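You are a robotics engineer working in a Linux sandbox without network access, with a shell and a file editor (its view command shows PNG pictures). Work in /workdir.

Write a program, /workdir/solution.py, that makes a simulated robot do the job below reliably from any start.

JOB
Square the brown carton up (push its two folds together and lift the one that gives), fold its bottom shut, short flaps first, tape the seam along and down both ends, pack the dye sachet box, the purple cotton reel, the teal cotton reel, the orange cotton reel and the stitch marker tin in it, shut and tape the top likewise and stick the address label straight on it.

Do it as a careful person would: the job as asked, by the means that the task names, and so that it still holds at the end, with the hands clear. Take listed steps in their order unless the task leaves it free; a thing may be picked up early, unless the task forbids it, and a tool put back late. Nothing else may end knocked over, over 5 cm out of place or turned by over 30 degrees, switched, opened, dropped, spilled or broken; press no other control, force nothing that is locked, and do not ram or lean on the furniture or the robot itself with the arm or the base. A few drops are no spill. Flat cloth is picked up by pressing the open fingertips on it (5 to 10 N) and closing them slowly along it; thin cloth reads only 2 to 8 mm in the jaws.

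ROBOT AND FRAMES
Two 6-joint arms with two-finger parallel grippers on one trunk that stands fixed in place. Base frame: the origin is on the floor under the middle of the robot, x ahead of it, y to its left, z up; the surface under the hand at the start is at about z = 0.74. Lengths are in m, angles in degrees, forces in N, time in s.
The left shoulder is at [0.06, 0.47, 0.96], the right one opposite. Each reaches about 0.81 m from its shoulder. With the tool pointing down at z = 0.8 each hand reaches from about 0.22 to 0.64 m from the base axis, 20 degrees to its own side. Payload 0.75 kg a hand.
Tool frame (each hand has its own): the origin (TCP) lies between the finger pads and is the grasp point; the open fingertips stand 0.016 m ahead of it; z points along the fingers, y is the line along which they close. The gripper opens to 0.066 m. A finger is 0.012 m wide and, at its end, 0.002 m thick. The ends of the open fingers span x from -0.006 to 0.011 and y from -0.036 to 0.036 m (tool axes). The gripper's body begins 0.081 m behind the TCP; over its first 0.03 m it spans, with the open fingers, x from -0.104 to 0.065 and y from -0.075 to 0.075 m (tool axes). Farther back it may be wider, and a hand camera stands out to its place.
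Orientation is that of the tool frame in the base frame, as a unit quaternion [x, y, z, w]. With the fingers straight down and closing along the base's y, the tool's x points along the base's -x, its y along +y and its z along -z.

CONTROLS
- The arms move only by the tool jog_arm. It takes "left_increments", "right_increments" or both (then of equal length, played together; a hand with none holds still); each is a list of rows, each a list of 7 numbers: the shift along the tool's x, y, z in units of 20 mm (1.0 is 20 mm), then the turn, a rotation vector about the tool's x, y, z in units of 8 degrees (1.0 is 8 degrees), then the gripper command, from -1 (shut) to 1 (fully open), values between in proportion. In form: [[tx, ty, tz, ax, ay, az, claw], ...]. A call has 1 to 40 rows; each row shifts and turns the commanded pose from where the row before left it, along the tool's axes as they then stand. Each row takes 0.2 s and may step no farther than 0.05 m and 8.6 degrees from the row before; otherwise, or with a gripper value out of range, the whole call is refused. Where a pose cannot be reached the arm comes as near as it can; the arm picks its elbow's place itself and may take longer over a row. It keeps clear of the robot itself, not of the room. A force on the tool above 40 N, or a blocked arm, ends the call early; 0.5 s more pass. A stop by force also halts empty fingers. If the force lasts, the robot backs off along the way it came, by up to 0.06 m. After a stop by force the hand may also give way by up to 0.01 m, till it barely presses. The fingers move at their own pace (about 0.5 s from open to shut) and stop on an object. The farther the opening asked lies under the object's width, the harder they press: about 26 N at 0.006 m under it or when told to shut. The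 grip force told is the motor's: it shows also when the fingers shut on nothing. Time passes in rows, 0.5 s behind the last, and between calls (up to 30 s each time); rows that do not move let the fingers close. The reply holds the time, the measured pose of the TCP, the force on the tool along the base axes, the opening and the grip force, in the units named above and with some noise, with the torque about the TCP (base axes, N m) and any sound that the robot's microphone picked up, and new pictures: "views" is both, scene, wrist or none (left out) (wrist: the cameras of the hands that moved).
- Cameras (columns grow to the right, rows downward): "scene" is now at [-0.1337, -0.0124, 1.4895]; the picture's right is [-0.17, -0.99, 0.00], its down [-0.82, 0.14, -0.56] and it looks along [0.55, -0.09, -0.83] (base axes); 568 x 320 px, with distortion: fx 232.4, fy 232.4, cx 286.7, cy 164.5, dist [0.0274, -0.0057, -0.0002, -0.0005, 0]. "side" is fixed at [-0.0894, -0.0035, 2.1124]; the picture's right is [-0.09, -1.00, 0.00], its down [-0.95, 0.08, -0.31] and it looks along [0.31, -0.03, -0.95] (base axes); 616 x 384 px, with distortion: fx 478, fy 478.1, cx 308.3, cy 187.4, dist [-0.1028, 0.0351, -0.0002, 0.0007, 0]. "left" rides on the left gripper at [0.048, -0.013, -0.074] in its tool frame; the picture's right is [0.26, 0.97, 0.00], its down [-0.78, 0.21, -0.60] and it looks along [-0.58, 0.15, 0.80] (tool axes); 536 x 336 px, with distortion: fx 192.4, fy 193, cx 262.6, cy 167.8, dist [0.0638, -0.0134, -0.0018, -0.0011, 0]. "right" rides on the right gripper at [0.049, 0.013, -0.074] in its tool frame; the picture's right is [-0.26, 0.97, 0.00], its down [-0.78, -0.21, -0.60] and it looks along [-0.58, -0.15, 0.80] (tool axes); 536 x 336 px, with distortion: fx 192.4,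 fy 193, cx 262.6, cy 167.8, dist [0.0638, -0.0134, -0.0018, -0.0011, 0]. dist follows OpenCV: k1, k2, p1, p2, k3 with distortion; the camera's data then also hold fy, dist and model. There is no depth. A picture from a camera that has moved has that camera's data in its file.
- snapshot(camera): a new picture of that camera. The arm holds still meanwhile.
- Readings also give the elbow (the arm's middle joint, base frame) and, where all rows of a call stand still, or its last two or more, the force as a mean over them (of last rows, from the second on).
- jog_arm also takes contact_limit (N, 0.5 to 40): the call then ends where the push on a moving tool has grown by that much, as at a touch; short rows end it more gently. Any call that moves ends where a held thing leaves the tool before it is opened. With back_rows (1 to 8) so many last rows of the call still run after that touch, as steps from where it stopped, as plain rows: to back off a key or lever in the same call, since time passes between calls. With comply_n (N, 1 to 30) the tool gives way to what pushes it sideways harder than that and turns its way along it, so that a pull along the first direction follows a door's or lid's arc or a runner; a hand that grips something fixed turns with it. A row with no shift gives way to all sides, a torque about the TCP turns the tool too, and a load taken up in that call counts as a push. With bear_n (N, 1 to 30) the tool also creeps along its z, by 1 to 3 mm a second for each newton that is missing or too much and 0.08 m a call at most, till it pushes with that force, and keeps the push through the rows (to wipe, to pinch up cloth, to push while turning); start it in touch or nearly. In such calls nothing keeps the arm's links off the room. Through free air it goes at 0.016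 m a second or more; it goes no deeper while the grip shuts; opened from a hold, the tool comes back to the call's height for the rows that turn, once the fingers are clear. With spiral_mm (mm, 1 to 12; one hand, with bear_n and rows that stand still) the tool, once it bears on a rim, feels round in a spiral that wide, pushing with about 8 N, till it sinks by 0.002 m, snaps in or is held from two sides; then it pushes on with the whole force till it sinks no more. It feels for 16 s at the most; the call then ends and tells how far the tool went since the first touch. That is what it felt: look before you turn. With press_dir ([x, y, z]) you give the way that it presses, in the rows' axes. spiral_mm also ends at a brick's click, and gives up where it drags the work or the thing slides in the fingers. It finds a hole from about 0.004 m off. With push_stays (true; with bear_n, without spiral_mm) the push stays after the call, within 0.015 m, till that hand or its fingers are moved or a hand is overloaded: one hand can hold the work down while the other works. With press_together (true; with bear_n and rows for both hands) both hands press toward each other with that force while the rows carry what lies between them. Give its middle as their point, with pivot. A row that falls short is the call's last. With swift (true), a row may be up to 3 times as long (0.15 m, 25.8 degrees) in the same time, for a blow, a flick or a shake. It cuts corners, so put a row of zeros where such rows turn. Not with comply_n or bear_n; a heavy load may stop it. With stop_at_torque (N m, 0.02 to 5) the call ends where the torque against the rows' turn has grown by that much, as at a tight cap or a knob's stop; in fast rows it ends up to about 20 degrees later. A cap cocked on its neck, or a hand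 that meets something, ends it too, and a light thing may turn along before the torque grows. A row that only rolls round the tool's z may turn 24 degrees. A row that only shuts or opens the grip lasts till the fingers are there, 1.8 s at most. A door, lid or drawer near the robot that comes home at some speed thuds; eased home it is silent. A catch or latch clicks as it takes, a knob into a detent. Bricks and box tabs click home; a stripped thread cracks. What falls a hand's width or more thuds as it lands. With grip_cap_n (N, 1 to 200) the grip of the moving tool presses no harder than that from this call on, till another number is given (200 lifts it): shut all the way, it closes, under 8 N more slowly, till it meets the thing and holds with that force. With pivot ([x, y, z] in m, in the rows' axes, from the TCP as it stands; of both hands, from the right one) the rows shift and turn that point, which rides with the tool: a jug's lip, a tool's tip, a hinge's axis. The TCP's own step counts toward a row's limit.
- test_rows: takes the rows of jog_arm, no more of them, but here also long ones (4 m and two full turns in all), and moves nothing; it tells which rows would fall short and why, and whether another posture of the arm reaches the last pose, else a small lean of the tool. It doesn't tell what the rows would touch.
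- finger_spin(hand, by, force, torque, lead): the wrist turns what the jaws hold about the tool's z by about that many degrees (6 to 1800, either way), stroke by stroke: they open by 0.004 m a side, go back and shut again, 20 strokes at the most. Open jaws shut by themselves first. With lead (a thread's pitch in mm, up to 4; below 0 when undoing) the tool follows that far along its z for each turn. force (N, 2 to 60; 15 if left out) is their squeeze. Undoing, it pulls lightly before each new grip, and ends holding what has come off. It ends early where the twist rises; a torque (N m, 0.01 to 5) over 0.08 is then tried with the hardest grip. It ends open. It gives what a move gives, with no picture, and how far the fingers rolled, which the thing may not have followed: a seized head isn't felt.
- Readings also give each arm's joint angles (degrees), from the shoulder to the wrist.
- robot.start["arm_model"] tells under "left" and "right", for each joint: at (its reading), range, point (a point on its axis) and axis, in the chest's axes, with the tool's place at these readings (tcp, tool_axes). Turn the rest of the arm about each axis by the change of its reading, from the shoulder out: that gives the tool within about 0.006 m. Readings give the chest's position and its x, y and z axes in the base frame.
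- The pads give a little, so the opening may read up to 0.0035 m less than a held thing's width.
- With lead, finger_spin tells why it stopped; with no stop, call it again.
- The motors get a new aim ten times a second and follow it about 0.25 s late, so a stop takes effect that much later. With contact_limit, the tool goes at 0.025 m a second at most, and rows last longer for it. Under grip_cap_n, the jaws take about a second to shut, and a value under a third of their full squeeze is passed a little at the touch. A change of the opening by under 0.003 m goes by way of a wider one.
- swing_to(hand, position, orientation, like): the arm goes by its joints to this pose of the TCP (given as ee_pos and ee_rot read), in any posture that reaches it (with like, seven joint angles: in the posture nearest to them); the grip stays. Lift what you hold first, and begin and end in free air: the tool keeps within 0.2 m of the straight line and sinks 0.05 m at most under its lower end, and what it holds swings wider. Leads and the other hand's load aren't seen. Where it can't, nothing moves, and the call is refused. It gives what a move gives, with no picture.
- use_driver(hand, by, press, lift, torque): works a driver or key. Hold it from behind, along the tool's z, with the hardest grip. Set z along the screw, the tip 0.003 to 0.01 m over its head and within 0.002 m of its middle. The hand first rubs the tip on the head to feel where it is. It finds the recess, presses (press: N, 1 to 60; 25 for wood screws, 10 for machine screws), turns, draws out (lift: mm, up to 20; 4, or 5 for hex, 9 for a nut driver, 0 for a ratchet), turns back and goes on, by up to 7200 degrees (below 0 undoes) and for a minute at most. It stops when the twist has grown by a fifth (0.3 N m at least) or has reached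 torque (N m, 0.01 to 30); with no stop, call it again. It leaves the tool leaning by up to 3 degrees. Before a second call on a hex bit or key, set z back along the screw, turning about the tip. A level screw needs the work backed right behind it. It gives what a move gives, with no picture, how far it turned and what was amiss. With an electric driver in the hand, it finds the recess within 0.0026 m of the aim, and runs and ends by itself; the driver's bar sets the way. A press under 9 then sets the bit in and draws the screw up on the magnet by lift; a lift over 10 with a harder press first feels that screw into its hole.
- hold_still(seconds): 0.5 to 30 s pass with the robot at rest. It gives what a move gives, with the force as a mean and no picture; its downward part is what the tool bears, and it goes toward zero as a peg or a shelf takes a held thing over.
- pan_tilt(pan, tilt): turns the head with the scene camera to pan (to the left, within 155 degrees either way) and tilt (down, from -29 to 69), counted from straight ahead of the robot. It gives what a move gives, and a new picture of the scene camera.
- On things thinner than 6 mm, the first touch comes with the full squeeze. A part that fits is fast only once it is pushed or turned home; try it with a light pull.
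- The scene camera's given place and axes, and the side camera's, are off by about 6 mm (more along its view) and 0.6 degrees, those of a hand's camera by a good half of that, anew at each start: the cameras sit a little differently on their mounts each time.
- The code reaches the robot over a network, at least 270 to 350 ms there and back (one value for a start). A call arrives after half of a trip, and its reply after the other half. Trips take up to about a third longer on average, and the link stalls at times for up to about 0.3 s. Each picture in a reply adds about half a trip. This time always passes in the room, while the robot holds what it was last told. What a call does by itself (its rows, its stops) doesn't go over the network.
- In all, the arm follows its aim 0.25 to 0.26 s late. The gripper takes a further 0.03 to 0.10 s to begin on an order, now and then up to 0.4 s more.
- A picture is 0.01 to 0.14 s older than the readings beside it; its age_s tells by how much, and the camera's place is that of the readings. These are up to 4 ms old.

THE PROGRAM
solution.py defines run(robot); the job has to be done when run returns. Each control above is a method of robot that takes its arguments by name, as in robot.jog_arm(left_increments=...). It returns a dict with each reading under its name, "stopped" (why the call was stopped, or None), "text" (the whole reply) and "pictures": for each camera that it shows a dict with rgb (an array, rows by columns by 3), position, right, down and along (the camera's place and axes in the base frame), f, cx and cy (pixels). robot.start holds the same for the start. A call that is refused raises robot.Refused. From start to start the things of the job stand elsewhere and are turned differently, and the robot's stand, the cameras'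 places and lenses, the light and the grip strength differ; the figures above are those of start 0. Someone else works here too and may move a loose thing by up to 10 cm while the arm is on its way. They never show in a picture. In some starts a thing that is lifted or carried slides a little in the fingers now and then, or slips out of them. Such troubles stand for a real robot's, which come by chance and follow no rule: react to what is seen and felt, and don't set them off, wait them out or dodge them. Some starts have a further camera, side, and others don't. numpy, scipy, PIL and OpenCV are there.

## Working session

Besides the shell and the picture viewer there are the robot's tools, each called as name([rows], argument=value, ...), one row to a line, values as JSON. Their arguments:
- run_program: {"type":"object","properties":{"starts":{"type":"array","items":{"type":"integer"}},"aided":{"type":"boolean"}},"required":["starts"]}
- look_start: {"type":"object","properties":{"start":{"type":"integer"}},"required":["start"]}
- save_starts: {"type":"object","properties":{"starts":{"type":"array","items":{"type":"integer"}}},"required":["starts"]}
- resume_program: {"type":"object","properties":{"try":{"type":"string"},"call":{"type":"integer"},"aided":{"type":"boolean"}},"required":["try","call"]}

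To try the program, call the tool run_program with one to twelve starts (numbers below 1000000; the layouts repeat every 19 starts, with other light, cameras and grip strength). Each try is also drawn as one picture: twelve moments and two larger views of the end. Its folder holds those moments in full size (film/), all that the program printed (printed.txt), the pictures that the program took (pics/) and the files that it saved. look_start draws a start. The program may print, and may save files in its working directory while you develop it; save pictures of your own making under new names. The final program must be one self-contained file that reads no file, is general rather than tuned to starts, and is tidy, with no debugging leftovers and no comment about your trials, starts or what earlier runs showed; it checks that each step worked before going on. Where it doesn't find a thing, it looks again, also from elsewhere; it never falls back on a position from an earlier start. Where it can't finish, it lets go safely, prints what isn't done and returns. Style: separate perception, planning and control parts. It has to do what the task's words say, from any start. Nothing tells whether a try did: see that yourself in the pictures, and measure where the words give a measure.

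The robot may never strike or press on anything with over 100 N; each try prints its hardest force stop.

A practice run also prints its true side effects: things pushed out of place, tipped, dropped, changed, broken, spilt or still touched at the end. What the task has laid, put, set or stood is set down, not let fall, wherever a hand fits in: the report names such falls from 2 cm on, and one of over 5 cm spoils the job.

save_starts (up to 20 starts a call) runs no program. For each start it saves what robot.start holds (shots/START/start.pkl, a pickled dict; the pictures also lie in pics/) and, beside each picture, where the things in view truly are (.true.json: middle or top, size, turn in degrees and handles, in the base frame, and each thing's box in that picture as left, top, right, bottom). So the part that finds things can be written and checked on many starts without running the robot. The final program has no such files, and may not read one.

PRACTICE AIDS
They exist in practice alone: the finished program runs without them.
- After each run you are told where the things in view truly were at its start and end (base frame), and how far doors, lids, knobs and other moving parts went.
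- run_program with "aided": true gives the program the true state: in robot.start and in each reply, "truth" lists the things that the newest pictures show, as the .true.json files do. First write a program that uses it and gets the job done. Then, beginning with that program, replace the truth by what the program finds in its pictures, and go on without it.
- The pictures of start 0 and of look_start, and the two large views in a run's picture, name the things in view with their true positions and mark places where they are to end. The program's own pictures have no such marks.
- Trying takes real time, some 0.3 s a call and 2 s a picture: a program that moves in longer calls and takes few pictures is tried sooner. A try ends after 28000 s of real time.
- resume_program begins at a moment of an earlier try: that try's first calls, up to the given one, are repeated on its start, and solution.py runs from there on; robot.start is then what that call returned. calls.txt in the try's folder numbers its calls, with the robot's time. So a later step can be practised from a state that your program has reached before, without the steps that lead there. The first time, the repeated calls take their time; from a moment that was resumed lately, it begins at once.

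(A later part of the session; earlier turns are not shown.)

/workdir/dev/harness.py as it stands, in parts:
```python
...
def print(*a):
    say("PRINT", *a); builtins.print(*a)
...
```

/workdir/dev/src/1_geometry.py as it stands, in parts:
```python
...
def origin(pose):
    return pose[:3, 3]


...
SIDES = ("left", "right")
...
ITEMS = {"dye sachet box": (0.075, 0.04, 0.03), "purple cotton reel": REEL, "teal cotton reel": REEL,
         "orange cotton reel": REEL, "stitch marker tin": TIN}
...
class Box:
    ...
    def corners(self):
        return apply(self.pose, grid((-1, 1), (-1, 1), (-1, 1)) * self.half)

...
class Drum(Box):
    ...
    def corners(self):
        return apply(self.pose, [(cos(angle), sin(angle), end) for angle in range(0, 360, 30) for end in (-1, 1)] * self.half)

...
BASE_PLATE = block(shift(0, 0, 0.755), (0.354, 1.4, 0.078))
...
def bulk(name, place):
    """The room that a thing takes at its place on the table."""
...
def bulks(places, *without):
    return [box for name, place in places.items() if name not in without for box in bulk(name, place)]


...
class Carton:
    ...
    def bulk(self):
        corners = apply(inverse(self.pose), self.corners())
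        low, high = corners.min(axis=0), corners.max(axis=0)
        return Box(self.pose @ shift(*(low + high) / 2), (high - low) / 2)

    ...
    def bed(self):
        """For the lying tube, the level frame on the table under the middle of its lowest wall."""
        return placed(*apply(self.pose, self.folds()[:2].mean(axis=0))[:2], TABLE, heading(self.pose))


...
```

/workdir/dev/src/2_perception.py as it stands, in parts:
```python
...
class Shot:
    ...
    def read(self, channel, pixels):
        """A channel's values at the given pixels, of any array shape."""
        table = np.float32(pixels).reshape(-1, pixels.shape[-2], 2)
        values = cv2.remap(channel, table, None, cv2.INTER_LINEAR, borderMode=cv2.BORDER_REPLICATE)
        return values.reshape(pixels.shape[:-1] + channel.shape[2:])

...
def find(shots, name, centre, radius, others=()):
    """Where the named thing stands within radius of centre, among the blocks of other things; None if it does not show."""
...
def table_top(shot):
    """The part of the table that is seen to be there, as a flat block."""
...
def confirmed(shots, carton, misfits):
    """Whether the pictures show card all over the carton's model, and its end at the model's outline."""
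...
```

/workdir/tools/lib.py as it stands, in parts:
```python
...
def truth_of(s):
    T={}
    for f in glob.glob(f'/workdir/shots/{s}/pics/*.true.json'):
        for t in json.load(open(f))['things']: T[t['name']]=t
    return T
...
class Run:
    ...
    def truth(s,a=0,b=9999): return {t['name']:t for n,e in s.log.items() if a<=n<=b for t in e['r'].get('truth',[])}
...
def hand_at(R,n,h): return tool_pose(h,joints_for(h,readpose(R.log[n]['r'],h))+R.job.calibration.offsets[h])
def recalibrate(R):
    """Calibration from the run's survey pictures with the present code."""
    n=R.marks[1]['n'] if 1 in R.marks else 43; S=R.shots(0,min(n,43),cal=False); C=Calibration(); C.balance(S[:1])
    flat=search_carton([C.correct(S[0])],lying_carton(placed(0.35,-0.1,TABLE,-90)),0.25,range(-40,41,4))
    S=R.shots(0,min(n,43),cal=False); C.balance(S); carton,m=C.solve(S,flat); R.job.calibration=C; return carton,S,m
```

```bash
cd /workdir; cat dev/src/5_job.py
```

```text
# ======================================================================================
# The job
# ======================================================================================

HEAD = (-10.0, 52.0)
UNSEEN = [block(shift(0.4, 0, TABLE), (1.0, 2.0, 0.14))]
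LOW_THINGS = block(shift(0.4, 0, TABLE), (1.0, 2.0, 0.05))
HANDLE_WIDTH = 0.023


@dataclass(frozen=True)
class Hold:
    """What a hand holds, a place for it on the table, and the hand's way down to that place."""
    name: str
    place: np.ndarray
    way: list


class Job:
    """The steps of the job, and what is known of the table."""

    def __init__(self, robot):
        self.arms = Arms(robot)
        self.calibration = Calibration()
        self.table = self.carton = self.stations = None
        self.places = {}
        self.holds = {}
        self.gun_grip = HANGING_GRIP

    def steps(self):
        """What each step does, and the step."""
        return [("look round", self.survey), ("clear the work place", self.make_room), ("draw the carton into reach", self.draw_in),
                ("square the carton", self.square), ("stand it on its top", self.stand_up),
                ("fold the bottom's short flaps", lambda: self.fold_short_flaps(self.stations.bottom)),
                ("fold the bottom's long flaps", self.fold_long_flaps), ("tape the bottom", self.tape),
                ("turn the carton upright", self.turn_upright), ("open the top wide", self.spread_long_flaps),
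                *((f"pack the {name}", partial(self.pack, name)) for name in ITEMS),
                ("fold the top's short flaps", lambda: self.fold_short_flaps(self.stations.top)),
                ("fold the top's long flaps", self.fold_long_flaps), ("tape the top", self.tape),
                ("stick the label on", self.label), ("take the hands clear", self.let_go)]

    # ---- Getting about

    def obstacles(self, *without):
        return bulks(self.places, *without) + [BASE_PLATE] + ([] if "carton" in without else [self.carton.bulk()])

    def travel(self, **poses):
        self.arms.travel(self.obstacles() + [LOW_THINGS], **poses)

    def approach(self, paths):
        """Takes the hands to the beginning of their paths and along them."""
        self.travel(**{side: path[0].pose for side, path in paths.items()})
        self.arms.grip(rows=2, **{side: path[0].opening for side, path in paths.items()})
        self.arms.move(STEADY, **paths)
        self.arms.settle(*paths)

    def let_go(self):
        """Puts back what the hands hold and takes them out of the way."""
        for side in list(self.holds):
            self.put_back(side)
        self.travel(**HOME)

    # ---- Looking

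    def look(self, camera):
        return self.calibration.correct(Shot(camera, *self.arms.snapshot(camera)))

    def survey(self):
        """Calibrates arms and cameras on the flat carton, finds the things and chooses where to work."""
        arms = self.arms
        for side in SIDES:
            arms.swing(side, HOME[side])
        arms.grip(rows=1, left=FULL_OPENING, right=FULL_OPENING)
        arms.turn_head(*HEAD)
        shots = [self.look("scene")]
        self.calibration.balance(shots)
        flat = search_carton([self.calibration.correct(shots[0])], lying_carton(placed(0.35, -0.1, TABLE, -90)), 0.25, range(-40, 41, 4))
        middle, views = origin(flat.pose), {}
        for side in SIDES:
            beside = np.array([0.38, middle[1] + 0.37 * OUTWARD[side], TABLE])
            poses = calibration_poses(side, middle + 0.04 * OUTWARD[side] * Y)
            for pose in poses + [lookout(side, beside, [beside + (-0.1, 0, 0.32)], UNSEEN)]:
                arms.travel(UNSEEN, **{side: pose})
                shots.append(self.look(side))
            views[side] = [shots[0], shots[-1]]
            arms.travel(UNSEEN, **{side: HOME[side]})
        self.calibration.balance(shots)
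        self.carton, misfits = self.calibration.solve(shots, flat)
        confirmed(shots, self.carton, misfits)  #DEV
        for side in SIDES:
            arms.hands[side].offsets = self.calibration.offsets[side]
        self.table = table_top(shots[0])
        y = origin(self.carton.bed())[1]
        names = ("leaflet", "address label", "tape gun", *sorted(ITEMS, key=lambda name: "reel" not in name))
        for name in names:
            centre, radius = {"leaflet": ((0.55, y - 0.07), 0.15), "tape gun": ((0.42, y - 0.42), 0.2)}.get(name, ((0.38, y + 0.32), 0.3))
            self.notice(name, views["right" if name == "tape gun" else "left"], centre, radius)
        for name in names:
            if name not in self.places:
                self.seek(name)
        self.stations = choose_stations(self.carton.bed(), self.places, self.table)
        say("   stations", *((origin(p)[:2], round(heading(p))) for p in (self.carton.bed(), *vars(self.stations).values())))  #DEV

    def notice(self, name, shots, centre, radius):
        """Notes the place of a thing if the pictures show it."""
        place = find(shots, name, centre, radius, self.obstacles(name))
        say("   ", name, None if place is None else (origin(place)[:2].round(3).tolist(), round(heading(place))), "%.2f" % find.score)  #DEV
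        if place is not None:
            self.places[name] = place
        return place is not None

    def seek(self, name):
        """Looks for a thing all over the table."""
        self.places.pop(name, None)
        for side in sorted(SIDES, key=lambda side: (side == "right") != (name in ("tape gun", "leaflet"))):
            for x, y in ((0.42, 0.25), (0.3, 0.1), (0.5, 0.08), (0.3, 0.38), (0.52, 0.38)):
                target = np.array([x, y * OUTWARD[side] - 0.1 * (side == "right"), TABLE])
                eyes = [target + (-back, 0, up) for up in (0.26, 0.32) for back in (0.04, 0.1)]
                self.travel(**{side: lookout(side, target, eyes, self.obstacles(), self.arms.goal(side).pose)})
                if self.notice(name, [self.look(side)], target, 0.2):
                    return
            self.travel(**{side: HOME[side]})
        raise Failure(f"the {name} is nowhere to be seen")

    def sight(self, name, side):
        """Looks at a thing from near by, and returns the small motion from its expected place to the true one."""
        expected = self.places[name]
        if not self.notice(name, [self.look(side)], origin(expected), 0.12):
            self.seek(name)
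            raise Moved(f"the {name} was not where it had been")
        place = self.places[name] @ turn(Z, 180 * (apart(self.places[name], expected)[1] > 90))
        distance, angle = apart(place, expected)
        if distance > 0.01 or angle > 10:
            raise Moved(f"the {name} was not where it had been")
        return place @ inverse(expected)

    def observe_carton(self, flaps=10.0):
        """Looks at the carton with all three cameras and updates its model."""
        middle = origin(self.carton.pose)
        self.arms.grip(rows=1, left=FULL_OPENING, right=FULL_OPENING)
        for back in (0.06, -0.02):
            eyes = {side: [(middle[0] - back, middle[1] + out * OUTWARD[side], middle[2] + up)
                           for out, up in ((0.2, 0.22), (0.26, 0.24), (0.34, 0.26))] for side in SIDES}
            self.travel(**{side: lookout(side, middle, eyes[side], self.obstacles(), self.arms.goal(side).pose) for side in SIDES})
            carton = locate_carton([self.look(camera) for camera in SIDES + ("scene",)], self.carton, flaps)
            if carton is not None:
                say("   carton", origin(carton.pose), round(heading(carton.pose), 1), round(carton.skew, 1), np.round(carton.upper))  #DEV
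                self.carton = carton
                return
        raise Failure("the carton is not to be seen as it should be")

    # ---- Loose things

    def take(self, side, name, width, load, lift):
        """Closes a hand that is at its grasp, and lifts the thing."""
        arms, grasp = self.arms, self.arms.goal(side).pose
        arms.grip(**{side: 0.0})
        if abs(arms.opening(side) - width + 0.0017) > 0.005:
            arms.grip(**{side: FULL_OPENING})
            arms.move(STEADY, **{side: hover(grasp)})
            raise Moved(f"the fingers did not close on the {name}")
        self.holds[side] = Hold(name, self.places.pop(name), [shift(z=lift) @ grasp, grasp])
        arms.hands[side].load = load
        arms.move(CAREFUL, **{side: shift(z=lift) @ grasp})

    def set_down(self, side, way, opening):
        """Lowers what a hand holds along a way, and opens the hand."""
        arms = self.arms
        self.travel(**{side: way[0]})
        arms.move(CAREFUL, **{side: way[1:-1] + [shift(z=0.012) @ way[-1]]})
        arms.hands[side].load = None
        arms.move(GENTLE, **{side: way[-1]})
        arms.grip(**{side: opening})
        return self.holds.pop(side)

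    def put_back(self, side):
        hold = self.holds[side]
        self.set_down(side, hold.way, wide_enough(hold.name) if hold.name in ITEMS else FULL_OPENING)
        self.places[hold.name] = hold.place
        self.arms.move(STEADY, **{side: [hold.way[-1] @ shift(z=-0.04), hover(hold.way[-1])]})

    def pick(self, name, tilt):
        arms = self.arms
        grasp, ease = item_grasp(name, self.places[name], tilt, self.obstacles(name))
        say("   pick", name, tilt, round(ease, 1))  #DEV
        if ease < 0:
            raise Unreachable(f"the left hand cannot get at the {name}")
        self.travel(left=hover(grasp))
        grasp = self.sight(name, "left") @ grasp
        arms.move(STEADY, left=Goal(grasp @ shift(z=-0.045), opening=wide_enough(name)))
        arms.settle("left")
        arms.move(GENTLE, left=grasp)
        self.take("left", name, ITEMS[name][1], ITEM_LOAD, 0.06)

    def make_room(self):
        """Moves the things that are in the way of the work, or that could not be taken for packing."""
        lying = abs(self.carton.pose[2, 2]) < 0.5
        open_carton = replace(standing_carton(self.stations.pack, SHUT), upper=(-37, 0, -37, 0))
        clearing = Clearing(self.stations.busy(self.carton.bed() if lying else None), self.table, self.carton.bulk(),
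                            (self.carton if self.carton.lower == SHUT else open_carton).bulk())
        for _ in range(2 * len(ITEMS)):
            move = clearing.next_move(self.places)
            if move is None:
                return
            name, tilt, spot = move
            self.pick(name, tilt)
            pose, _ = item_grasp(name, spot, tilt, self.obstacles())
            self.holds["left"] = Hold(name, spot, [shift(z=0.06) @ pose, pose])
            self.put_back("left")

    def pack(self, name):
        arms = self.arms
        self.travel(right=HOME["right"])
        self.make_room()
        self.pick(name, SLOTS[name][4])
        way = packing_way(self.carton, name)
        self.set_down("left", way, ITEMS[name][1] + 0.008)
        arms.move(STEADY, left=way[1])
        self.look("left")  #DEV
        say("   ", [(t["name"][:6], np.round(apply(inverse(self.carton.pose), np.array(t["centre"]) + (-0.003, -0.002, 0)) * 1000 + (0, 0, 52)).astype(int).tolist(), t.get("tilt")) for t in self.arms.robot.last.get("truth", []) if t["name"] in ITEMS and t["name"] not in self.places])  #DEV
        arms.move(STEADY, left=Goal(way[0], opening=FULL_OPENING))
        if name == list(ITEMS)[-1]:
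            self.observe_carton()

    # ---- Erecting and folding

    def fingertip_gap(self):  #DEV
        left, right = (apply(self.arms.pose(side), self.arms.goal(side).contact) for side in SIDES)  #DEV
        wanted = [apply(self.arms.goal(side).pose, self.arms.goal(side).contact) for side in SIDES]  #DEV
        say("   gap", round(length(right - left) - length(wanted[1] - wanted[0]), 4))  #DEV

    def drag(self, top, motion):
        """Slides the carton over the table, pressing on a frame on its top."""
        approach, drag, leave = sliding_goals(top, motion @ top)
        self.travel(left=HOME["left"])
        self.approach({"right": approach})
        self.arms.move(GENTLE, right=drag)
        self.arms.move(STEADY, right=leave)
        self.carton = replace(self.carton, pose=motion @ self.carton.pose)
        self.observe_carton(flaps=0.1)

    def draw_in(self):
        self.observe_carton(flaps=0.1)
        for _ in range(3):
            bed = self.carton.bed()
            distance, angle = apart(bed, self.stations.bed)
            if distance < 0.008 and angle < 3:
                return
            self.drag(bed @ shift(HALF_WIDTH, 0, 2 * CARD), self.stations.bed @ inverse(bed))

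    def square(self):
        bed = self.carton.bed()
        self.approach(fold_goals(bed, FOLD_APPROACH))
        self.arms.move(GENTLE, **fold_goals(bed, FOLD_PRISE))
        self.fingertip_gap()  #DEV
        self.arms.move((0.008, 3), **fold_goals(bed, FOLD_OVERBEND))
        self.arms.move(STEADY, **fold_goals(bed, FOLD_LEAVE))
        self.carton = lying_carton(bed, 82)
        self.observe_carton(flaps=0.1)

    def turn_over(self, stages):
        approach, squeeze, carry, release = map(wall_goals, stages)
        self.approach(approach)
        self.arms.move(GENTLE, **squeeze)
        self.fingertip_gap()  #DEV
        self.arms.move(STEADY, **carry)
        self.fingertip_gap()  #DEV
        self.arms.move(GENTLE, **release)

    def stand_up(self):
        standing = replace(standing_carton(self.stations.pack), skew=self.carton.skew)
        self.turn_over(standing_up(self.carton, standing))
        self.carton = standing
        self.observe_carton(flaps=3)

    def turn_upright(self):
        upright = replace(standing_carton(self.stations.pack, SHUT), skew=180 - self.carton.skew)
        self.turn_over(turning_upright(self.carton, upright))
        self.carton = upright
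        self.observe_carton(flaps=3)

    def fold_short_flaps(self, place):
        """Folds the short flaps in, and carries the carton by them to where it is taped."""
        rim = self.carton.rim
        approach, sweep, pinch = map(short_flap_goals, short_flap_fold(rim))
        self.approach(approach)
        self.arms.move(CAREFUL, **sweep)
        self.arms.move(GENTLE, **pinch)
        moved = replace(self.carton, pose=place, upper=(self.carton.upper[0], 98, self.carton.upper[2], 98)).resting()
        carry, release = map(short_flap_goals, short_flap_carry(rim, moved.rim))
        self.arms.move(CAREFUL, **carry)
        self.arms.move(STEADY, **release)
        self.carton = moved
        self.observe_carton(flaps=5)

    def bend_long_flaps(self, goals, stages, rest):
        approach, bend, back = (goals(self.carton.rim, part) for part in stages)
        self.approach(approach)
        self.arms.move(GENTLE, **bend)
        self.arms.move(STEADY, **back)
        self.carton = replace(self.carton, upper=(rest, self.carton.upper[1], rest, self.carton.upper[3]))
        self.observe_carton()

    def fold_long_flaps(self):
        self.bend_long_flaps(long_flap_goals, long_flap_fold(min(self.carton.upper[::2])), 46)

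    def spread_long_flaps(self):
        self.bend_long_flaps(spreading_goals, long_flap_spread(), -37)

    # ---- Taping

    def take_gun(self):
        arms, place = self.arms, self.places["tape gun"]
        grasp = gun_grasp(place, self.obstacles("tape gun"))
        self.travel(right=gun_view(place, grasp))
        grasp = self.sight("tape gun", "right") @ grasp
        arms.move(STEADY, right=[shift(z=0.07) @ grasp, shift(z=0.02) @ grasp])
        arms.move(GENTLE, right=grasp)
        self.gun_grip = HANGING_GRIP
        self.take("right", "tape gun", HANDLE_WIDTH, gun_load(self.gun_grip), 0.17)

    def roll(self, stages, pace=GENTLE):
        """Draws the gun through the stages and returns what was heard."""
        self.arms.sounds.clear()
        self.arms.move(pace, right=roller_goals(self.carton.rim, self.gun_grip, stages))
        gun_state(self)  #DEV
        return self.arms.sounds

    def tape(self):
        arms, rim = self.arms, self.carton.rim
        self.take_gun()
        self.travel(right=roller_goal(rim, self.gun_grip, *TAPE_BESIDE).pose)
        hold = seam_hold(rim)
        self.travel(left=hold[0].pose)
        arms.move(STEADY, left=hold[1])
        arms.move(GENTLE, left=hold[2])
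        self.roll(TAPE_READY, STEADY)
        grip = locate_gun([self.look("left"), self.look("scene")], arms.pose("right"), self.gun_grip)
        if grip is not None:
            self.gun_grip = grip
        self.roll(TAPE_FAR_WALL)
        self.roll(TAPE_FAR_HALF)
        arms.move(STEADY, left=seam_hold(rim, -0.095)[1])
        self.carton = replace(self.carton, upper=SHUT)
        self.travel(left=side_hold(rim)[0].pose)
        arms.move(STEADY, left=side_hold(rim))
        self.roll(TAPE_NEAR_HALF)
        self.roll(TAPE_NEAR_WALL)
        self.roll(TAPE_CUT)
        self.roll(TAPE_LEAVE, STEADY)
        self.travel(right=roller_goal(rim, self.gun_grip, *TAPE_BESIDE).pose)
        arms.move(STEADY, left=side_hold(rim)[::-1])
        self.put_back("right")
        self.observe_carton(flaps=0.1)

    # ---- The label

    def make_way_for_label(self):
        """Slides the carton to where the label can be taken and laid on it; returns how far askew the fingers take it."""
        for _ in range(3):
            place = self.carton.place()
            askew, spot = choose_labelling(place, self.places, self.table)
            say("   askew", askew, origin(spot)[:2].round(2), spot is place)  #DEV
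            if spot is place:
                break
            self.drag(self.carton.rim, spot @ inverse(place))
        return askew

    def take_label(self, askew):
        arms = self.arms
        middle = origin(self.places["address label"]) + (LABEL_HEIGHT - TABLE) * Z
        eyes = [middle + (-0.08, 0.02, up) for up in (0.17, 0.22)]
        self.travel(left=lookout("left", middle, eyes, self.obstacles(), arms.goal("left").pose))
        self.sight("address label", "left")
        frame = shift(z=LABEL_HEIGHT - TABLE) @ self.places["address label"]
        self.approach({"left": label_goals(frame, askew, LABEL_APPROACH)})
        arms.settle("left", within=0.0015)
        arms.move(GENTLE, left=label_goals(frame, askew, LABEL_PINCH + LABEL_PEEL))
        arms.hands["left"].load = LABEL_LOAD
        self.look("left")  #DEV

    def label(self):
        askew = self.make_way_for_label()
        arms, rim = self.arms, self.carton.rim
        frame = rim @ LABEL_ON_RIM
        self.travel(right=HOME["right"])
        self.take_label(askew)
        self.approach({"right": smoothing_goals(frame, SMOOTH_READY)})
        self.approach({"left": label_goals(frame, askew, LABEL_ARRIVE)})
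        arms.settle("left", within=0.0015)
        self.look("left"), self.look("right")  #DEV
        arms.move(GENTLE, left=label_goals(frame, askew, LABEL_LAY))
        arms.move(CAREFUL, right=smoothing_goals(frame, SMOOTH_HOLD))
        arms.move(GENTLE, left=label_goals(frame, askew, LABEL_LEAVE))
        arms.hands["left"].load = None
        self.look("right")  #DEV
        hold = seam_hold(rim, -0.095)
        self.approach({"left": hold[:2]})
        arms.move(GENTLE, left=hold[2])
        arms.move(GENTLE, right=smoothing_goals(frame, SMOOTH_RUB))
        arms.move(STEADY, right=smoothing_goals(frame, SMOOTH_READY), left=hold[1])
        self.look("left"), self.look("right")  #DEV


def persist(step, tries=6):
    """Begins a step anew when a thing has turned out to be elsewhere."""
    for _ in range(tries - 1):
        try:
            return step()
        except Moved as news:
            print(f"Beginning anew: {news}.")
    return step()


def run(robot):
    job = Job(robot)
    steps = job.steps()
    for index, (_, step) in enumerate(steps):
        try:
            persist(step)
        except Failure as failure:
            print(f"Stopped: {failure}. Not done: {', '.join(what for what, _ in steps[index:])}.")
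            job.let_go()
            return
    print("The carton is packed, taped and labelled.")
```

```bash
cd /workdir; ls runs | tail -8; ls runs/063_start15*; cat tools/lib.py; cat tools/v.py; cat tools/mock.py; cat tools/mocks.sh
```

```text
059_start15
060_start15
061_start15
062_start15
063_start0
063_start10
063_start15
063_start3
calls.txt
film
film.png
log.pkl
log.txt
pics
printed.txt
solution.py
# shared by the offline tools: the program's parts, and access to recorded runs
import sys,glob,os,pickle,json,time
for _f in sorted(glob.glob('/workdir/dev/src/[1-5]_*.py')): exec(compile(open(_f).read(),_f,'exec'))
say=print
np.set_printoptions(precision=4,suppress=True,linewidth=200)
def truth_of(s):
    T={}
    for f in glob.glob(f'/workdir/shots/{s}/pics/*.true.json'):
        for t in json.load(open(f))['things']: T[t['name']]=t
    return T
def readpose(r,h):
    p=shift(*r[h+'_ee_pos']); p[:3,:3]=Rotation.from_quat(r[h+'_ee_rot']).as_matrix(); return p
def show(ims,cols=3,scale=1,name='a'):
    h=max(i.shape[0] for i in ims); w=max(i.shape[1] for i in ims)
    ims=[np.pad(i if i.ndim==3 else np.dstack([i]*3),((0,h-i.shape[0]),(0,w-i.shape[1]),(0,0))) for i in ims]
    cols=min(cols,len(ims))
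    while len(ims)%cols: ims.append(ims[0]*0)
    m=np.vstack([np.hstack(ims[i:i+cols]) for i in range(0,len(ims),cols)]).astype(np.uint8)
    cv2.imwrite(f'/workdir/view/{name}.png',cv2.resize(m,None,fx=scale,fy=scale,interpolation=cv2.INTER_AREA if scale<1 else cv2.INTER_CUBIC)[...,::-1])
def draw(shot,boxes,k=1,im=None,col=(0,255,0)):
    if im is None: im=cv2.resize(shot.rgb,None,fx=k,fy=k,interpolation=cv2.INTER_CUBIC)
    i,l,a=edge_points(boxes,0.004); P=place_points(boxes,i,l); P=P[shot.shows(P)]
    for u in (shot.project(P)+0.5)*k: im[int(u[1]),int(u[0])]=col
    return im
def _unpack(o):
    if isinstance(o, dict) and "__c" in o:
        x = object.__new__(globals()[o["__c"]]); x.__dict__.update(_unpack(o["d"])); return x
    if isinstance(o, dict): return {k: _unpack(v) for k, v in o.items()}
    if isinstance(o, (list, tuple, set)): return type(o)(_unpack(v) for v in o)
    return o
class Run:
    def __init__(s,name='-'):
        s.dir=sorted(glob.glob('/workdir/runs/*'))[-1] if name=='-' else name if '/' in name else sorted(glob.glob(f'/workdir/runs/{name}*'))[0]
        d=pickle.load(open(s.dir+'/log.pkl','rb')); s.log={e['n']:e for e in d['log']}; s.marks=d['marks']; s.job=_unpack(d['job']); s.name=s.dir.split('/')[-1]
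        last=next((e['r'] for e in s.log.values() if 'left_ee_pos' in e['r']),{})
        for e in s.log.values(): last=e['r']=dict({k:v for k,v in last.items() if k!='truth'},**e['r'])
    def at(s,k): return _unpack(s.marks[k]['job'])
    def shot(s,n,c=None,cal=True):
        e=s.log[n]; c=c or next(iter(e['pics'])); p=dict(e['pics'][c]); p['rgb']=cv2.imdecode(np.frombuffer(p['rgb'],np.uint8),1)
        x=Shot(c,p,joints_for(c,readpose(e['r'],c)) if c in SIDES else None); x.n=n
        return s.job.calibration.correct(x) if cal and c!='side' else x
    def shots(s,a=0,b=9999,cams=None,cal=True): return [s.shot(n,c,cal) for n,e in s.log.items() if a<=n<=b for c in e['pics'] if (c in cams if cams else c!='side')]
    def truth(s,a=0,b=9999): return {t['name']:t for n,e in s.log.items() if a<=n<=b for t in e['r'].get('truth',[])}
def true_gun(T,G0):
    g=T.get("red tape gun")
    if not g: return None
    d=np.array(g["handles"][0])-g["centre"]
    def res(x):
        G=spin(x)@G0
        return np.r_[(G[:3,:3]@[-0.0934,-0.017,0]-d)*1000,np.degrees(np.arccos(np.clip(G[2,2],-1,1)))-g["tilt"],wrap(heading(G)-g["yaw"])*np.hypot(G[0,0],G[1,0])*0.5]
    G=spin(least_squares(res,np.zeros(3)+0.1).x)@G0; G[:3,3]=g["centre"]; return G
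def hand_at(R,n,h): return tool_pose(h,joints_for(h,readpose(R.log[n]['r'],h))+R.job.calibration.offsets[h])
def recalibrate(R):
    """Calibration from the run's survey pictures with the present code."""
    n=R.marks[1]['n'] if 1 in R.marks else 43; S=R.shots(0,min(n,43),cal=False); C=Calibration(); C.balance(S[:1])
    flat=search_carton([C.correct(S[0])],lying_carton(placed(0.35,-0.1,TABLE,-90)),0.25,range(-40,41,4))
    S=R.shots(0,min(n,43),cal=False); C.balance(S); carton,m=C.solve(S,flat); R.job.calibration=C; return carton,S,m
# v.py run first last [cams|none] [n] : log lines and a montage
exec(open('/workdir/tools/lib.py').read())
a=sys.argv[1:]; R=Run(a[0]); lo=int(a[1]) if len(a)>1 else 0; hi=int(a[2]) if len(a)>2 else 9999
on=lo==0
for l in open(R.dir+'/log.txt'):
    w=l.split(' ')[0]
    if w.isdigit(): on=lo<=int(w)<=hi
    if (on and not(" snap " in l and len(a)>3) and not (os.environ.get("Q") and l[0].isdigit())) or l.startswith('EXC'): print(l.rstrip()[:200])
cams=a[3].split(',') if len(a)>3 else ['none']
S=R.shots(lo,hi,cams); N=int(a[4]) if len(a)>4 else 12
if len(S)>N: S=[S[i] for i in np.linspace(0,len(S)-1,N).round().astype(int)]
ims=[]
for s in S:
    im=s.rgb
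    if s.name in('scene','side'):
        P=np.array([0.36,-0.1,0.85]); u=s.project(P); k=200/(s.focal[0]/length(s.eye-P)*0.36)
        im=cv2.warpAffine(im,np.array([[k,0,200-u[0]*k],[0,k,130-u[1]*k]]),(400,260),flags=cv2.INTER_CUBIC)
    else: im=cv2.resize(im,(400,251),interpolation=cv2.INTER_AREA)
    im=im.copy(); cv2.putText(im,f'{s.n} {s.name}',(3,14),0,0.5,(255,255,0),1); ims.append(im)
if ims: show(ims,4 if len(ims)>6 else 3)
# mock.py starts... : the job on a kinematic robot with perfect sight; reports unreachable poses and small clearances
exec(open('/workdir/tools/lib.py').read())
import traceback
L=pickle.load(open('/workdir/dev/layouts.pkl','rb'))
notes=[]
def say(*a):
    if 'lack' in str(a[0]) or 'askew' in str(a[0]) or ('pick' in str(a[0]) and a[3]<1.2): notes.append(f"[{cur[0]}]"+' '.join(str(x).strip()[:14] for x in a))
def gun_state(job): pass
def locate_gun(*a): return None
cur=[0]
class MockArms(Arms):
    def __init__(s):
        s.hands={h:Hand(h) for h in SIDES}; s.sounds=[]; s.rows=0; s.worst={}; s.robot=s; s.last={}
        for h,x in s.hands.items(): x.goal=Goal(HOME[h],opening=FULL_OPENING); x.joints=joints_for(h,HOME[h])
    def pose(s,h): return s.goal(h).pose
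    def opening(s,h): return s.width
    def _play(s,rows):
        for h,g in rows.items(): check_path(h,[x.pose for x in g],s.hands[h].joints)
        for i in range(max(map(len,rows.values()))):
            s.rows+=1
            for h,g in rows.items():
                x=s.hands[h]; x.goal=g[min(i,len(g)-1)]; x.joints=joints_for(h,x.goal.pose)
            for h in rows:
                x=s.hands[h]; H=hand_points(x.goal.opening); P=arm_points(h,x.joints,H if x.load is None or x.load is not None and x.load.weight<1 else np.vstack([H,x.load.points]))
                o='right' if h=='left' else 'left'
                obs={n[:3]:bulk(n,p) for n,p in s.job.places.items() if n!=s.target}; obs['base']=[BASE_PLATE]; obs['hand']=hand_bulk(s.goal(o).pose)[1:]+[Box(s.goal(o).pose@shift(z=-0.13),np.array([0.03,0.06,0.07]))]
                for n,b in obs.items():
                    d=clearance(P,b); k=(cur[0],h[0],n)
                    if d<s.worst.get(k,0.007): s.worst[k]=d
                m=joint_margin(x.joints); k=(cur[0],h[0],'q')
                if m/1000<s.worst.get(k,0.001): s.worst[k]=m/1000
class MockJob(Job):
    def __init__(s,d):
        s.arms=MockArms(); s.arms.job=s; s.arms.target=None; s.table=Box(*d['table']); s.carton=lying_carton(d['bed']); s.places=dict(d['places']); s.holds={}; s.gun_grip=HANGING_GRIP
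    def survey(s): s.stations=choose_stations(s.carton.bed(),s.places,s.table)
    def look(s,c): pass
    def sight(s,name,side): s.arms.target=name; s.arms.width=(ITEMS[name][1] if name in ITEMS else HANDLE_WIDTH)-0.0017; return np.eye(4)
    def put_back(s,side): s.arms.target=s.holds[side].name; Job.put_back(s,side)
def locate_carton(shots,c,f): return replace(c,skew=87) if c.skew==82 else c
for st in map(int,sys.argv[1:]):
    t=time.time(); J=MockJob(L[st]); notes.clear()
    try:
        for k,(n,f) in enumerate(J.steps()): cur[0]=k; J.arms.target=None; f()
    except Failure as e: notes.append(f'FAIL {cur[0]} {e} '+str([f'{x.name}:{x.lineno}' for x in traceback.extract_tb(e.__traceback__) if '5_job' in x.filename]))
    print(st,'rows',J.arms.rows,'%.0fs'%(time.time()-t),'; '.join(notes),'|',' '.join(f'{k[0]}{k[1]}:{k[2]}={1000*v:.0f}' for k,v in J.arms.worst.items()),flush=True)
cd /workdir; timeout 570 python3 tools/mock.py 0 1 2 3 4 5 6 7 8 9 > /tmp/m1.txt 2>&1 &
timeout 570 python3 tools/mock.py 10 11 12 13 14 15 16 17 18 > /tmp/m2.txt 2>&1; wait; cat /tmp/m1.txt /tmp/m2.txt
```

View /workdir/start0/pics/000_scene.png

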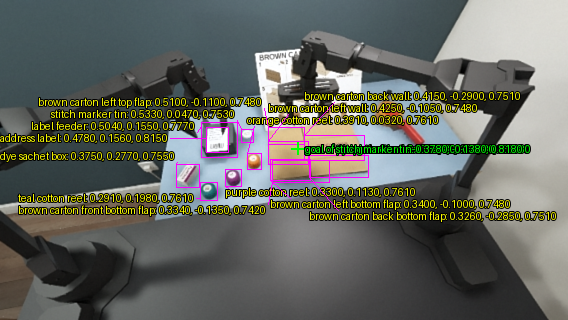

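```bash
cd /workdir; cat > tools/evsurvey.py <<'EOF'
# evsurvey.py runs... : redo the survey's perception on recorded pictures
exec(open('/workdir/tools/lib.py').read())
def say(*a): out.append(' '.join(str(x).strip() for x in a))
for r in sys.argv[1:]:
    out=[]; R=Run(r); st=int(R.name.split('start')[1]); T=truth_of(st%19)
    carton,S,m=recalibrate(R); ok=confirmed(S,carton,m)
    tb=table_top(S[0]); c=tb.corners()
    y=origin(carton.bed())[1]; places={}
    last={h:[s for s in S if s.name==h][-1] for h in SIDES}
    names = ("leaflet", "address label", "tape gun", *sorted(ITEMS, key=lambda name: "reel" not in name))
    for name in names:
        centre, radius = {"leaflet": ((0.55, y - 0.07), 0.15), "tape gun": ((0.42, y - 0.42), 0.2)}.get(name, ((0.38, y + 0.32), 0.3))
        p=find([S[0],last['right' if name=='tape gun' else 'left']],name,centre,radius,bulks(places)+[BASE_PLATE,carton.bulk()])
        t=T.get({'tape gun':'red tape gun'}.get(name,name))
        if p is not None: places[name]=p
        out.append(f"{name[:4]} {find.score:.2f}"+(f" e{np.round((origin(find.pose)[:2]-np.array(t['centre'])[:2])*1000).astype(int)}" if t else f' {origin(find.pose)[:2].round(3)}'))
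    print(R.name,ok,'table near %.3f left %.3f'%(c[:,0].min(),c[:,1].max()),' | '.join(out))
EOF
python3 tools/evsurvey.py 063_start0 063_start3 063_start10 063_start15 046 2>&1 | cut -c1-400; cat tools/evfind.py | head -40
```

```text
063_start0 True table near 0.225 left 0.370 confirm 0.0002495909481682798 2616 1.0 | leaf 0.55 [ 0.555 -0.24 ] | addr 0.88 e[1 1] | tape 0.89 [ 0.497 -0.585] | purp 0.97 e[-1  1] | teal 0.91 e[-1  1] | oran 0.83 e[-2  2] | dye  0.56 e[0 2] | stit 0.51 e[0 1]
063_start3 True table near 0.220 left 0.275 confirm 0.0004195441321784829 2567 0.9996105919003115 | leaf 0.82 [ 0.55 -0.32] | addr 0.87 e[8 0] | tape 0.88 [ 0.374 -0.656] | purp 0.84 e[4 1] | teal 0.87 e[6 1] | oran 0.85 e[5 2] | dye  0.75 e[7 0] | stit 0.52 e[11  1]
063_start10 True table near 0.225 left 0.320 confirm 0.0008340563687760643 2750 1.0 | leaf 0.84 [ 0.594 -0.273] | addr 0.90 e[1 0] | tape 0.89 [ 0.417 -0.606] | purp 0.78 e[-2  1] | teal 0.87 e[1 1] | oran 0.78 e[-2 -2] | dye  0.87 e[1 0] | stit 0.60 e[1 0]
063_start15 True table near 0.270 left 0.475 confirm 4.359387941932953e-05 2700 1.0 | leaf 0.82 [ 0.638 -0.121] | addr 0.88 e[-3 -1] | tape 0.90 [ 0.464 -0.457] | purp 0.92 e[-6 -2] | teal 0.86 e[-5 -1] | oran 0.83 e[-7 -2] | dye  0.76 e[-4 -1] | stit 0.53 e[-5  2]
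046_start15 True table near 0.270 left 0.470 confirm 0.0016511971842184776 5599 0.9998214285714285 | leaf 0.83 [ 0.638 -0.121] | addr 0.89 e[-3 -2] | tape 0.90 [ 0.463 -0.457] | purp 0.96 e[-6 -3] | teal 0.87 e[-5 -2] | oran 0.84 e[-7 -3] | dye  0.76 e[-4 -1] | stit 0.53 e[-4 -1]
# evfind.py runs... : true and false scores of find() on recorded wrist pictures
exec(open('/workdir/tools/lib.py').read())
from collections import defaultdict
say=lambda *a:None
TP=defaultdict(list); FP=defaultdict(list); ER=defaultdict(list); L=pickle.load(open('/workdir/dev/layouts.pkl','rb'))
for r in sys.argv[1:]:
    R=Run(r); carton,S,m=recalibrate(R); st=int(R.name.split('start')[1])%19; T0=truth_of(st); c=R.truth(0,43).get('brown carton'); off=np.r_[(origin(carton.bed())-c['centre'])[:2],0]
    end=R.marks[3]['n'] if 3 in R.marks else 999
    for s in R.shots(0,end,['left','scene']):
        T=dict(T0,**R.truth(0,s.n)); now=R.truth(s.n,s.n); P=dict(L[st]['places']); P['address label']=shift(*off)@P['address label']
        for n in ITEMS: P[n]=placed(*(np.array(T[n]['centre'])+off)[:2],TABLE,T[n]['yaw'] if n in TURNS else 0)
        for n in list(ITEMS)+['address label']:
            oth=bulks(P,n)+[BASE_PLATE,carton.bulk()]; p=origin(P[n])
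            if n in now and s.shows(p[None])[0] and (s.name=='scene' or length((p-s.eye)[:2])<0.13):
                find([s],n,p,0.015,oth); TP[n,s.name].append((round(find.score,2),R.name[-2:],s.n)); ER[n,s.name].append(1000*length(origin(find.pose)-p)*(find.score>0.6))
            if s.name=='left' and (s.n>43 or s.n%4==0):
                for known in (1,0):
                    o=(bulks(P) if known else bulk(n,P[n])+bulk('leaflet',P['leaflet'])+bulk('address label',P['address label']))+[BASE_PLATE,carton.bulk()]
                    find([s],n,s.eye,0.16,[grown(b,0.003) for b in o]); FP[n,known].append((round(float(find.score),2),R.name[-2:],s.n))
for k,v in TP.items(): print('true',k[0][:6],k[1],len(v),np.percentile([x[0] for x in v],[0,10,25,50,100]).round(2),'err %.0f'%max(ER[k]),[x[1:] for x in sorted(v)[:3]])
for k,v in FP.items(): print('false',k[0][:6],'known' if k[1] else 'unknown',sorted(v)[::-1][:3])
```

```bash
cd /workdir; tools/v.py 063_start3 0 999 none 2>/dev/null | tail -12 || python3 tools/v.py 063_start3 0 999 none | tail -12; cat runs/063_start3/printed.txt | tail -20
```

```text
Beginning anew: the fingers did not close on the orange cotton reel.
Beginning anew: the orange cotton reel was not where it had been.
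```

```bash
cd /workdir; tail -22 runs/063_start3/log.txt | cut -c1-220; python3 tools/v.py 063_start3 70 999 left,right,scene 6 >/dev/null; ls runs/063_start3/film
```

```text
EXC Traceback (most recent call last):
  File "solution.py", line 2214, in run
    say(f"== {k} {name} (call {rec.n})"); persist(step)
                                          ~~~~~~~^^^^^^
  File "solution.py", line 2123, in persist
    return step()
  File "solution.py", line 1963, in draw_in
    self.drag(bed @ shift(HALF_WIDTH, 0, 2 * CARD), self.stations.bed @ inverse(bed))
    ~~~~~~~~~^^^^^^^^^^^^^^^^^^^^^^^^^^^^^^^^^^^^^^^^^^^^^^^^^^^^^^^^^^^^^^^^^^^^^^^^
  File "solution.py", line 1951, in drag
    self.arms.move(GENTLE, right=drag)
    ~~~~~~~~~~~~~~^^^^^^^^^^^^^^^^^^^^
  File "solution.py", line 1637, in move
    self._play(straight_rows({side: self.goal(side) for side in paths}, paths, pace))
    ~~~~~~~~~~^^^^^^^^^^^^^^^^^^^^^^^^^^^^^^^^^^^^^^^^^^^^^^^^^^^^^^^^^^^^^^^^^^^^^^^
  File "solution.py", line 1700, in _play
    self._recover()
    ~~~~~~~~~~~~~^^
  File "solution.py", line 1712, in _recover
    raise Stopped(reason)
<run_path>.Stopped: stopped in row 6 (right hand): the force on the tool passed its limit at 40 N (the readings are from after the stop); the commanded pose is now the measured one

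00_0s.png
01_7s.png
02_29s.png
03_42s.png
04_65s.png
05_83s.png
06_113s.png
07_136s.png
08_159s.png
09_177s.png
10_219s.png
11_242s.png
```

View /workdir/runs/063_start3/film.png

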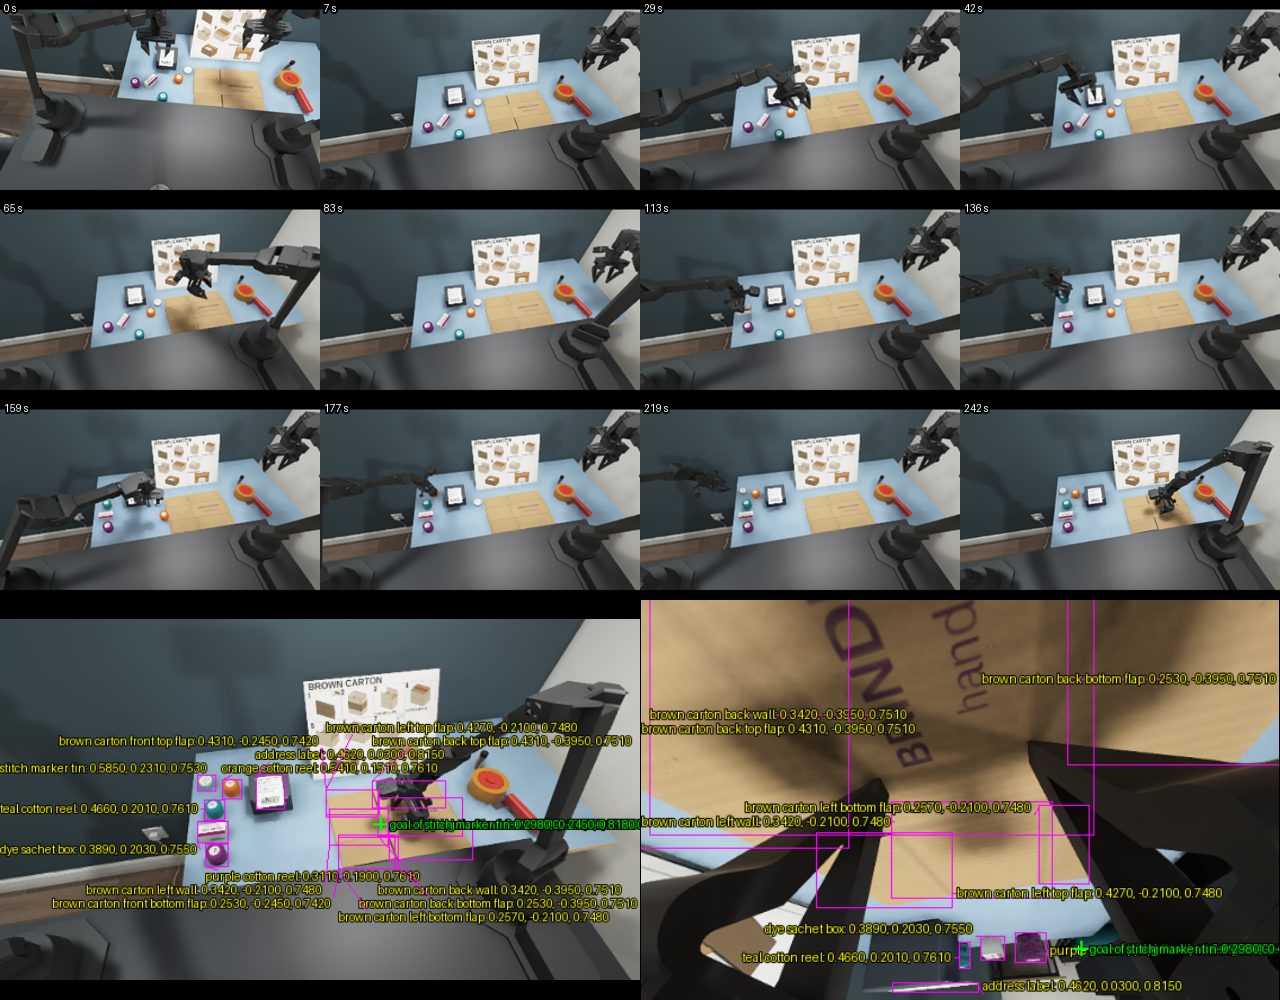

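```bash
cd /workdir; grep -v "^ *File\|^    [~a-z]" runs/063_start3/log.txt | tail -14 | cut -c1-250; python3 - <<'EOF'
exec(open('/workdir/tools/lib.py').read())
R=Run('063_start3')
print(R.job.calibration.offsets)
for n in list(R.log)[-6:]:
    e=R.log[n]; r=e['r']; print(n,e['name'],e['where'],r['right_ee_pos'],origin(hand_at(R,n,'right')),r['right_wrist_force'],r['right_joint angles'])
print(R.truth().get('brown carton'))
print(R.job.stations.bed, R.job.carton.bed())
EOF
```

```text
== 2 draw the carton into reach (call 100)
101 t219 observe_carton:1854 jog_ | l [0.553 0.293 0.858] e[-1  0  5] r0.8 | r [ 0.301 -0.579  1.062] e[1 1 2] r0.9
      confirm 0.0010292447473026689 366 0.997275204359673
   carton [ 0.3484 -0.319   0.7461] -90.2 2.3 [ 0.  0.  0. -0.]
108 t236 approach:1767 jog_ | r [ 0.348 -0.325  0.844] e[0 1 1] r0.1
109 t238 approach:1768 jog_ | r [ 0.349 -0.325  0.779] e[0 1 1] r0.3
110 t240 drag:1951 jog_ | r [ 0.348 -0.325  0.771] e[ 23 -54  -4] r0.5
    TEXT stopped in row 6 (right hand): the force on the tool passed its limit at 40 N (the readings are from after the stop); the commanded pose is now the measured one
111 t241 drag:1951 swin | l [0.299 0.58  1.061] e[0 0 0] r0.0
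112 t242 drag:1951 swin | r [ 0.348 -0.325  0.771] e[0 0 0] r0.0
EXC Traceback (most recent call last):
                                          ~~~~~~~^^^^^^
<run_path>.Stopped: stopped in row 6 (right hand): the force on the tool passed its limit at 40 N (the readings are from after the stop); the commanded pose is now the measured one

{'left': array([-0.0146,  0.0513, -0.2169,  0.2462, -1.8842, -3.0477]), 'right': array([-0.0134, -0.0698, -0.1171,  0.1217, -1.8232,  1.6033]), 'scene': array([0., 0., 0., 0., 0., 0.])}
107 jog_arm ['travel:1762', 'approach:1766'] [0.3403, -0.3264, 0.8441] [ 0.3476 -0.3254  0.845 ] [1.5, -0.2, 3.3] [18.5, 6.4, 0.0, 129.0, 19.9, 44.0, -87.6]
108 jog_arm ['approach:1767', 'drag:1950'] [0.3406, -0.3264, 0.8432] [ 0.3479 -0.3254  0.8441] [1.2, -0.1, 5.2] [18.5, 6.5, 0.0, 129.1, 19.9, 43.8, -87.7]
109 jog_arm ['approach:1768', 'drag:1950'] [0.3412, -0.3247, 0.7788] [ 0.3487 -0.3247  0.7793] [1.4, 0.0, 3.7] [18.6, 17.6, 0.0, 130.8, 26.9, 32.1, -96.3]
110 jog_arm ['drag:1951', 'draw_in:1963'] [0.3401, -0.3251, 0.7705] [ 0.3476 -0.3254  0.771 ] [-1.2, 1.2, 3.9] [18.3, 18.9, 0.0, 131.5, 29.6, 30.2, -99.5]
111 swing_to ['drag:1951', 'draw_in:1963'] [0.3401, -0.325, 0.7706] [ 0.3476 -0.3253  0.7711] [-1.6, 0.2, 3.9] [18.3, 18.9, 0.0, 131.4, 29.6, 30.2, -99.5]
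112 swing_to ['drag:1951', 'draw_in:1963'] [0.3401, -0.325, 0.7707] [ 0.3476 -0.3253  0.7712] [-2.1, -0.7, 0.6] [18.3, 18.9, 0.0, 131.4, 29.6, 30.2, -99.5]
{'name': 'brown carton', 'centre': [0.342, -0.245, 0.742], 'size': [0.22, 0.101, 0.004], 'yaw': -90.0, 'tilt': 0, 'foot_top_z': [0.74, 0.744]}
[[ 0.     1.     0.     0.325]
 [-1.     0.     0.    -0.19 ]
 [ 0.     0.     1.     0.74 ]
 [ 0.     0.     0.     1.   ]] [[-0.0028  1.      0.      0.3486]
 [-1.     -0.0028  0.     -0.2441]
 [ 0.      0.      1.      0.74  ]
 [ 0.      0.      0.      1.    ]]
```

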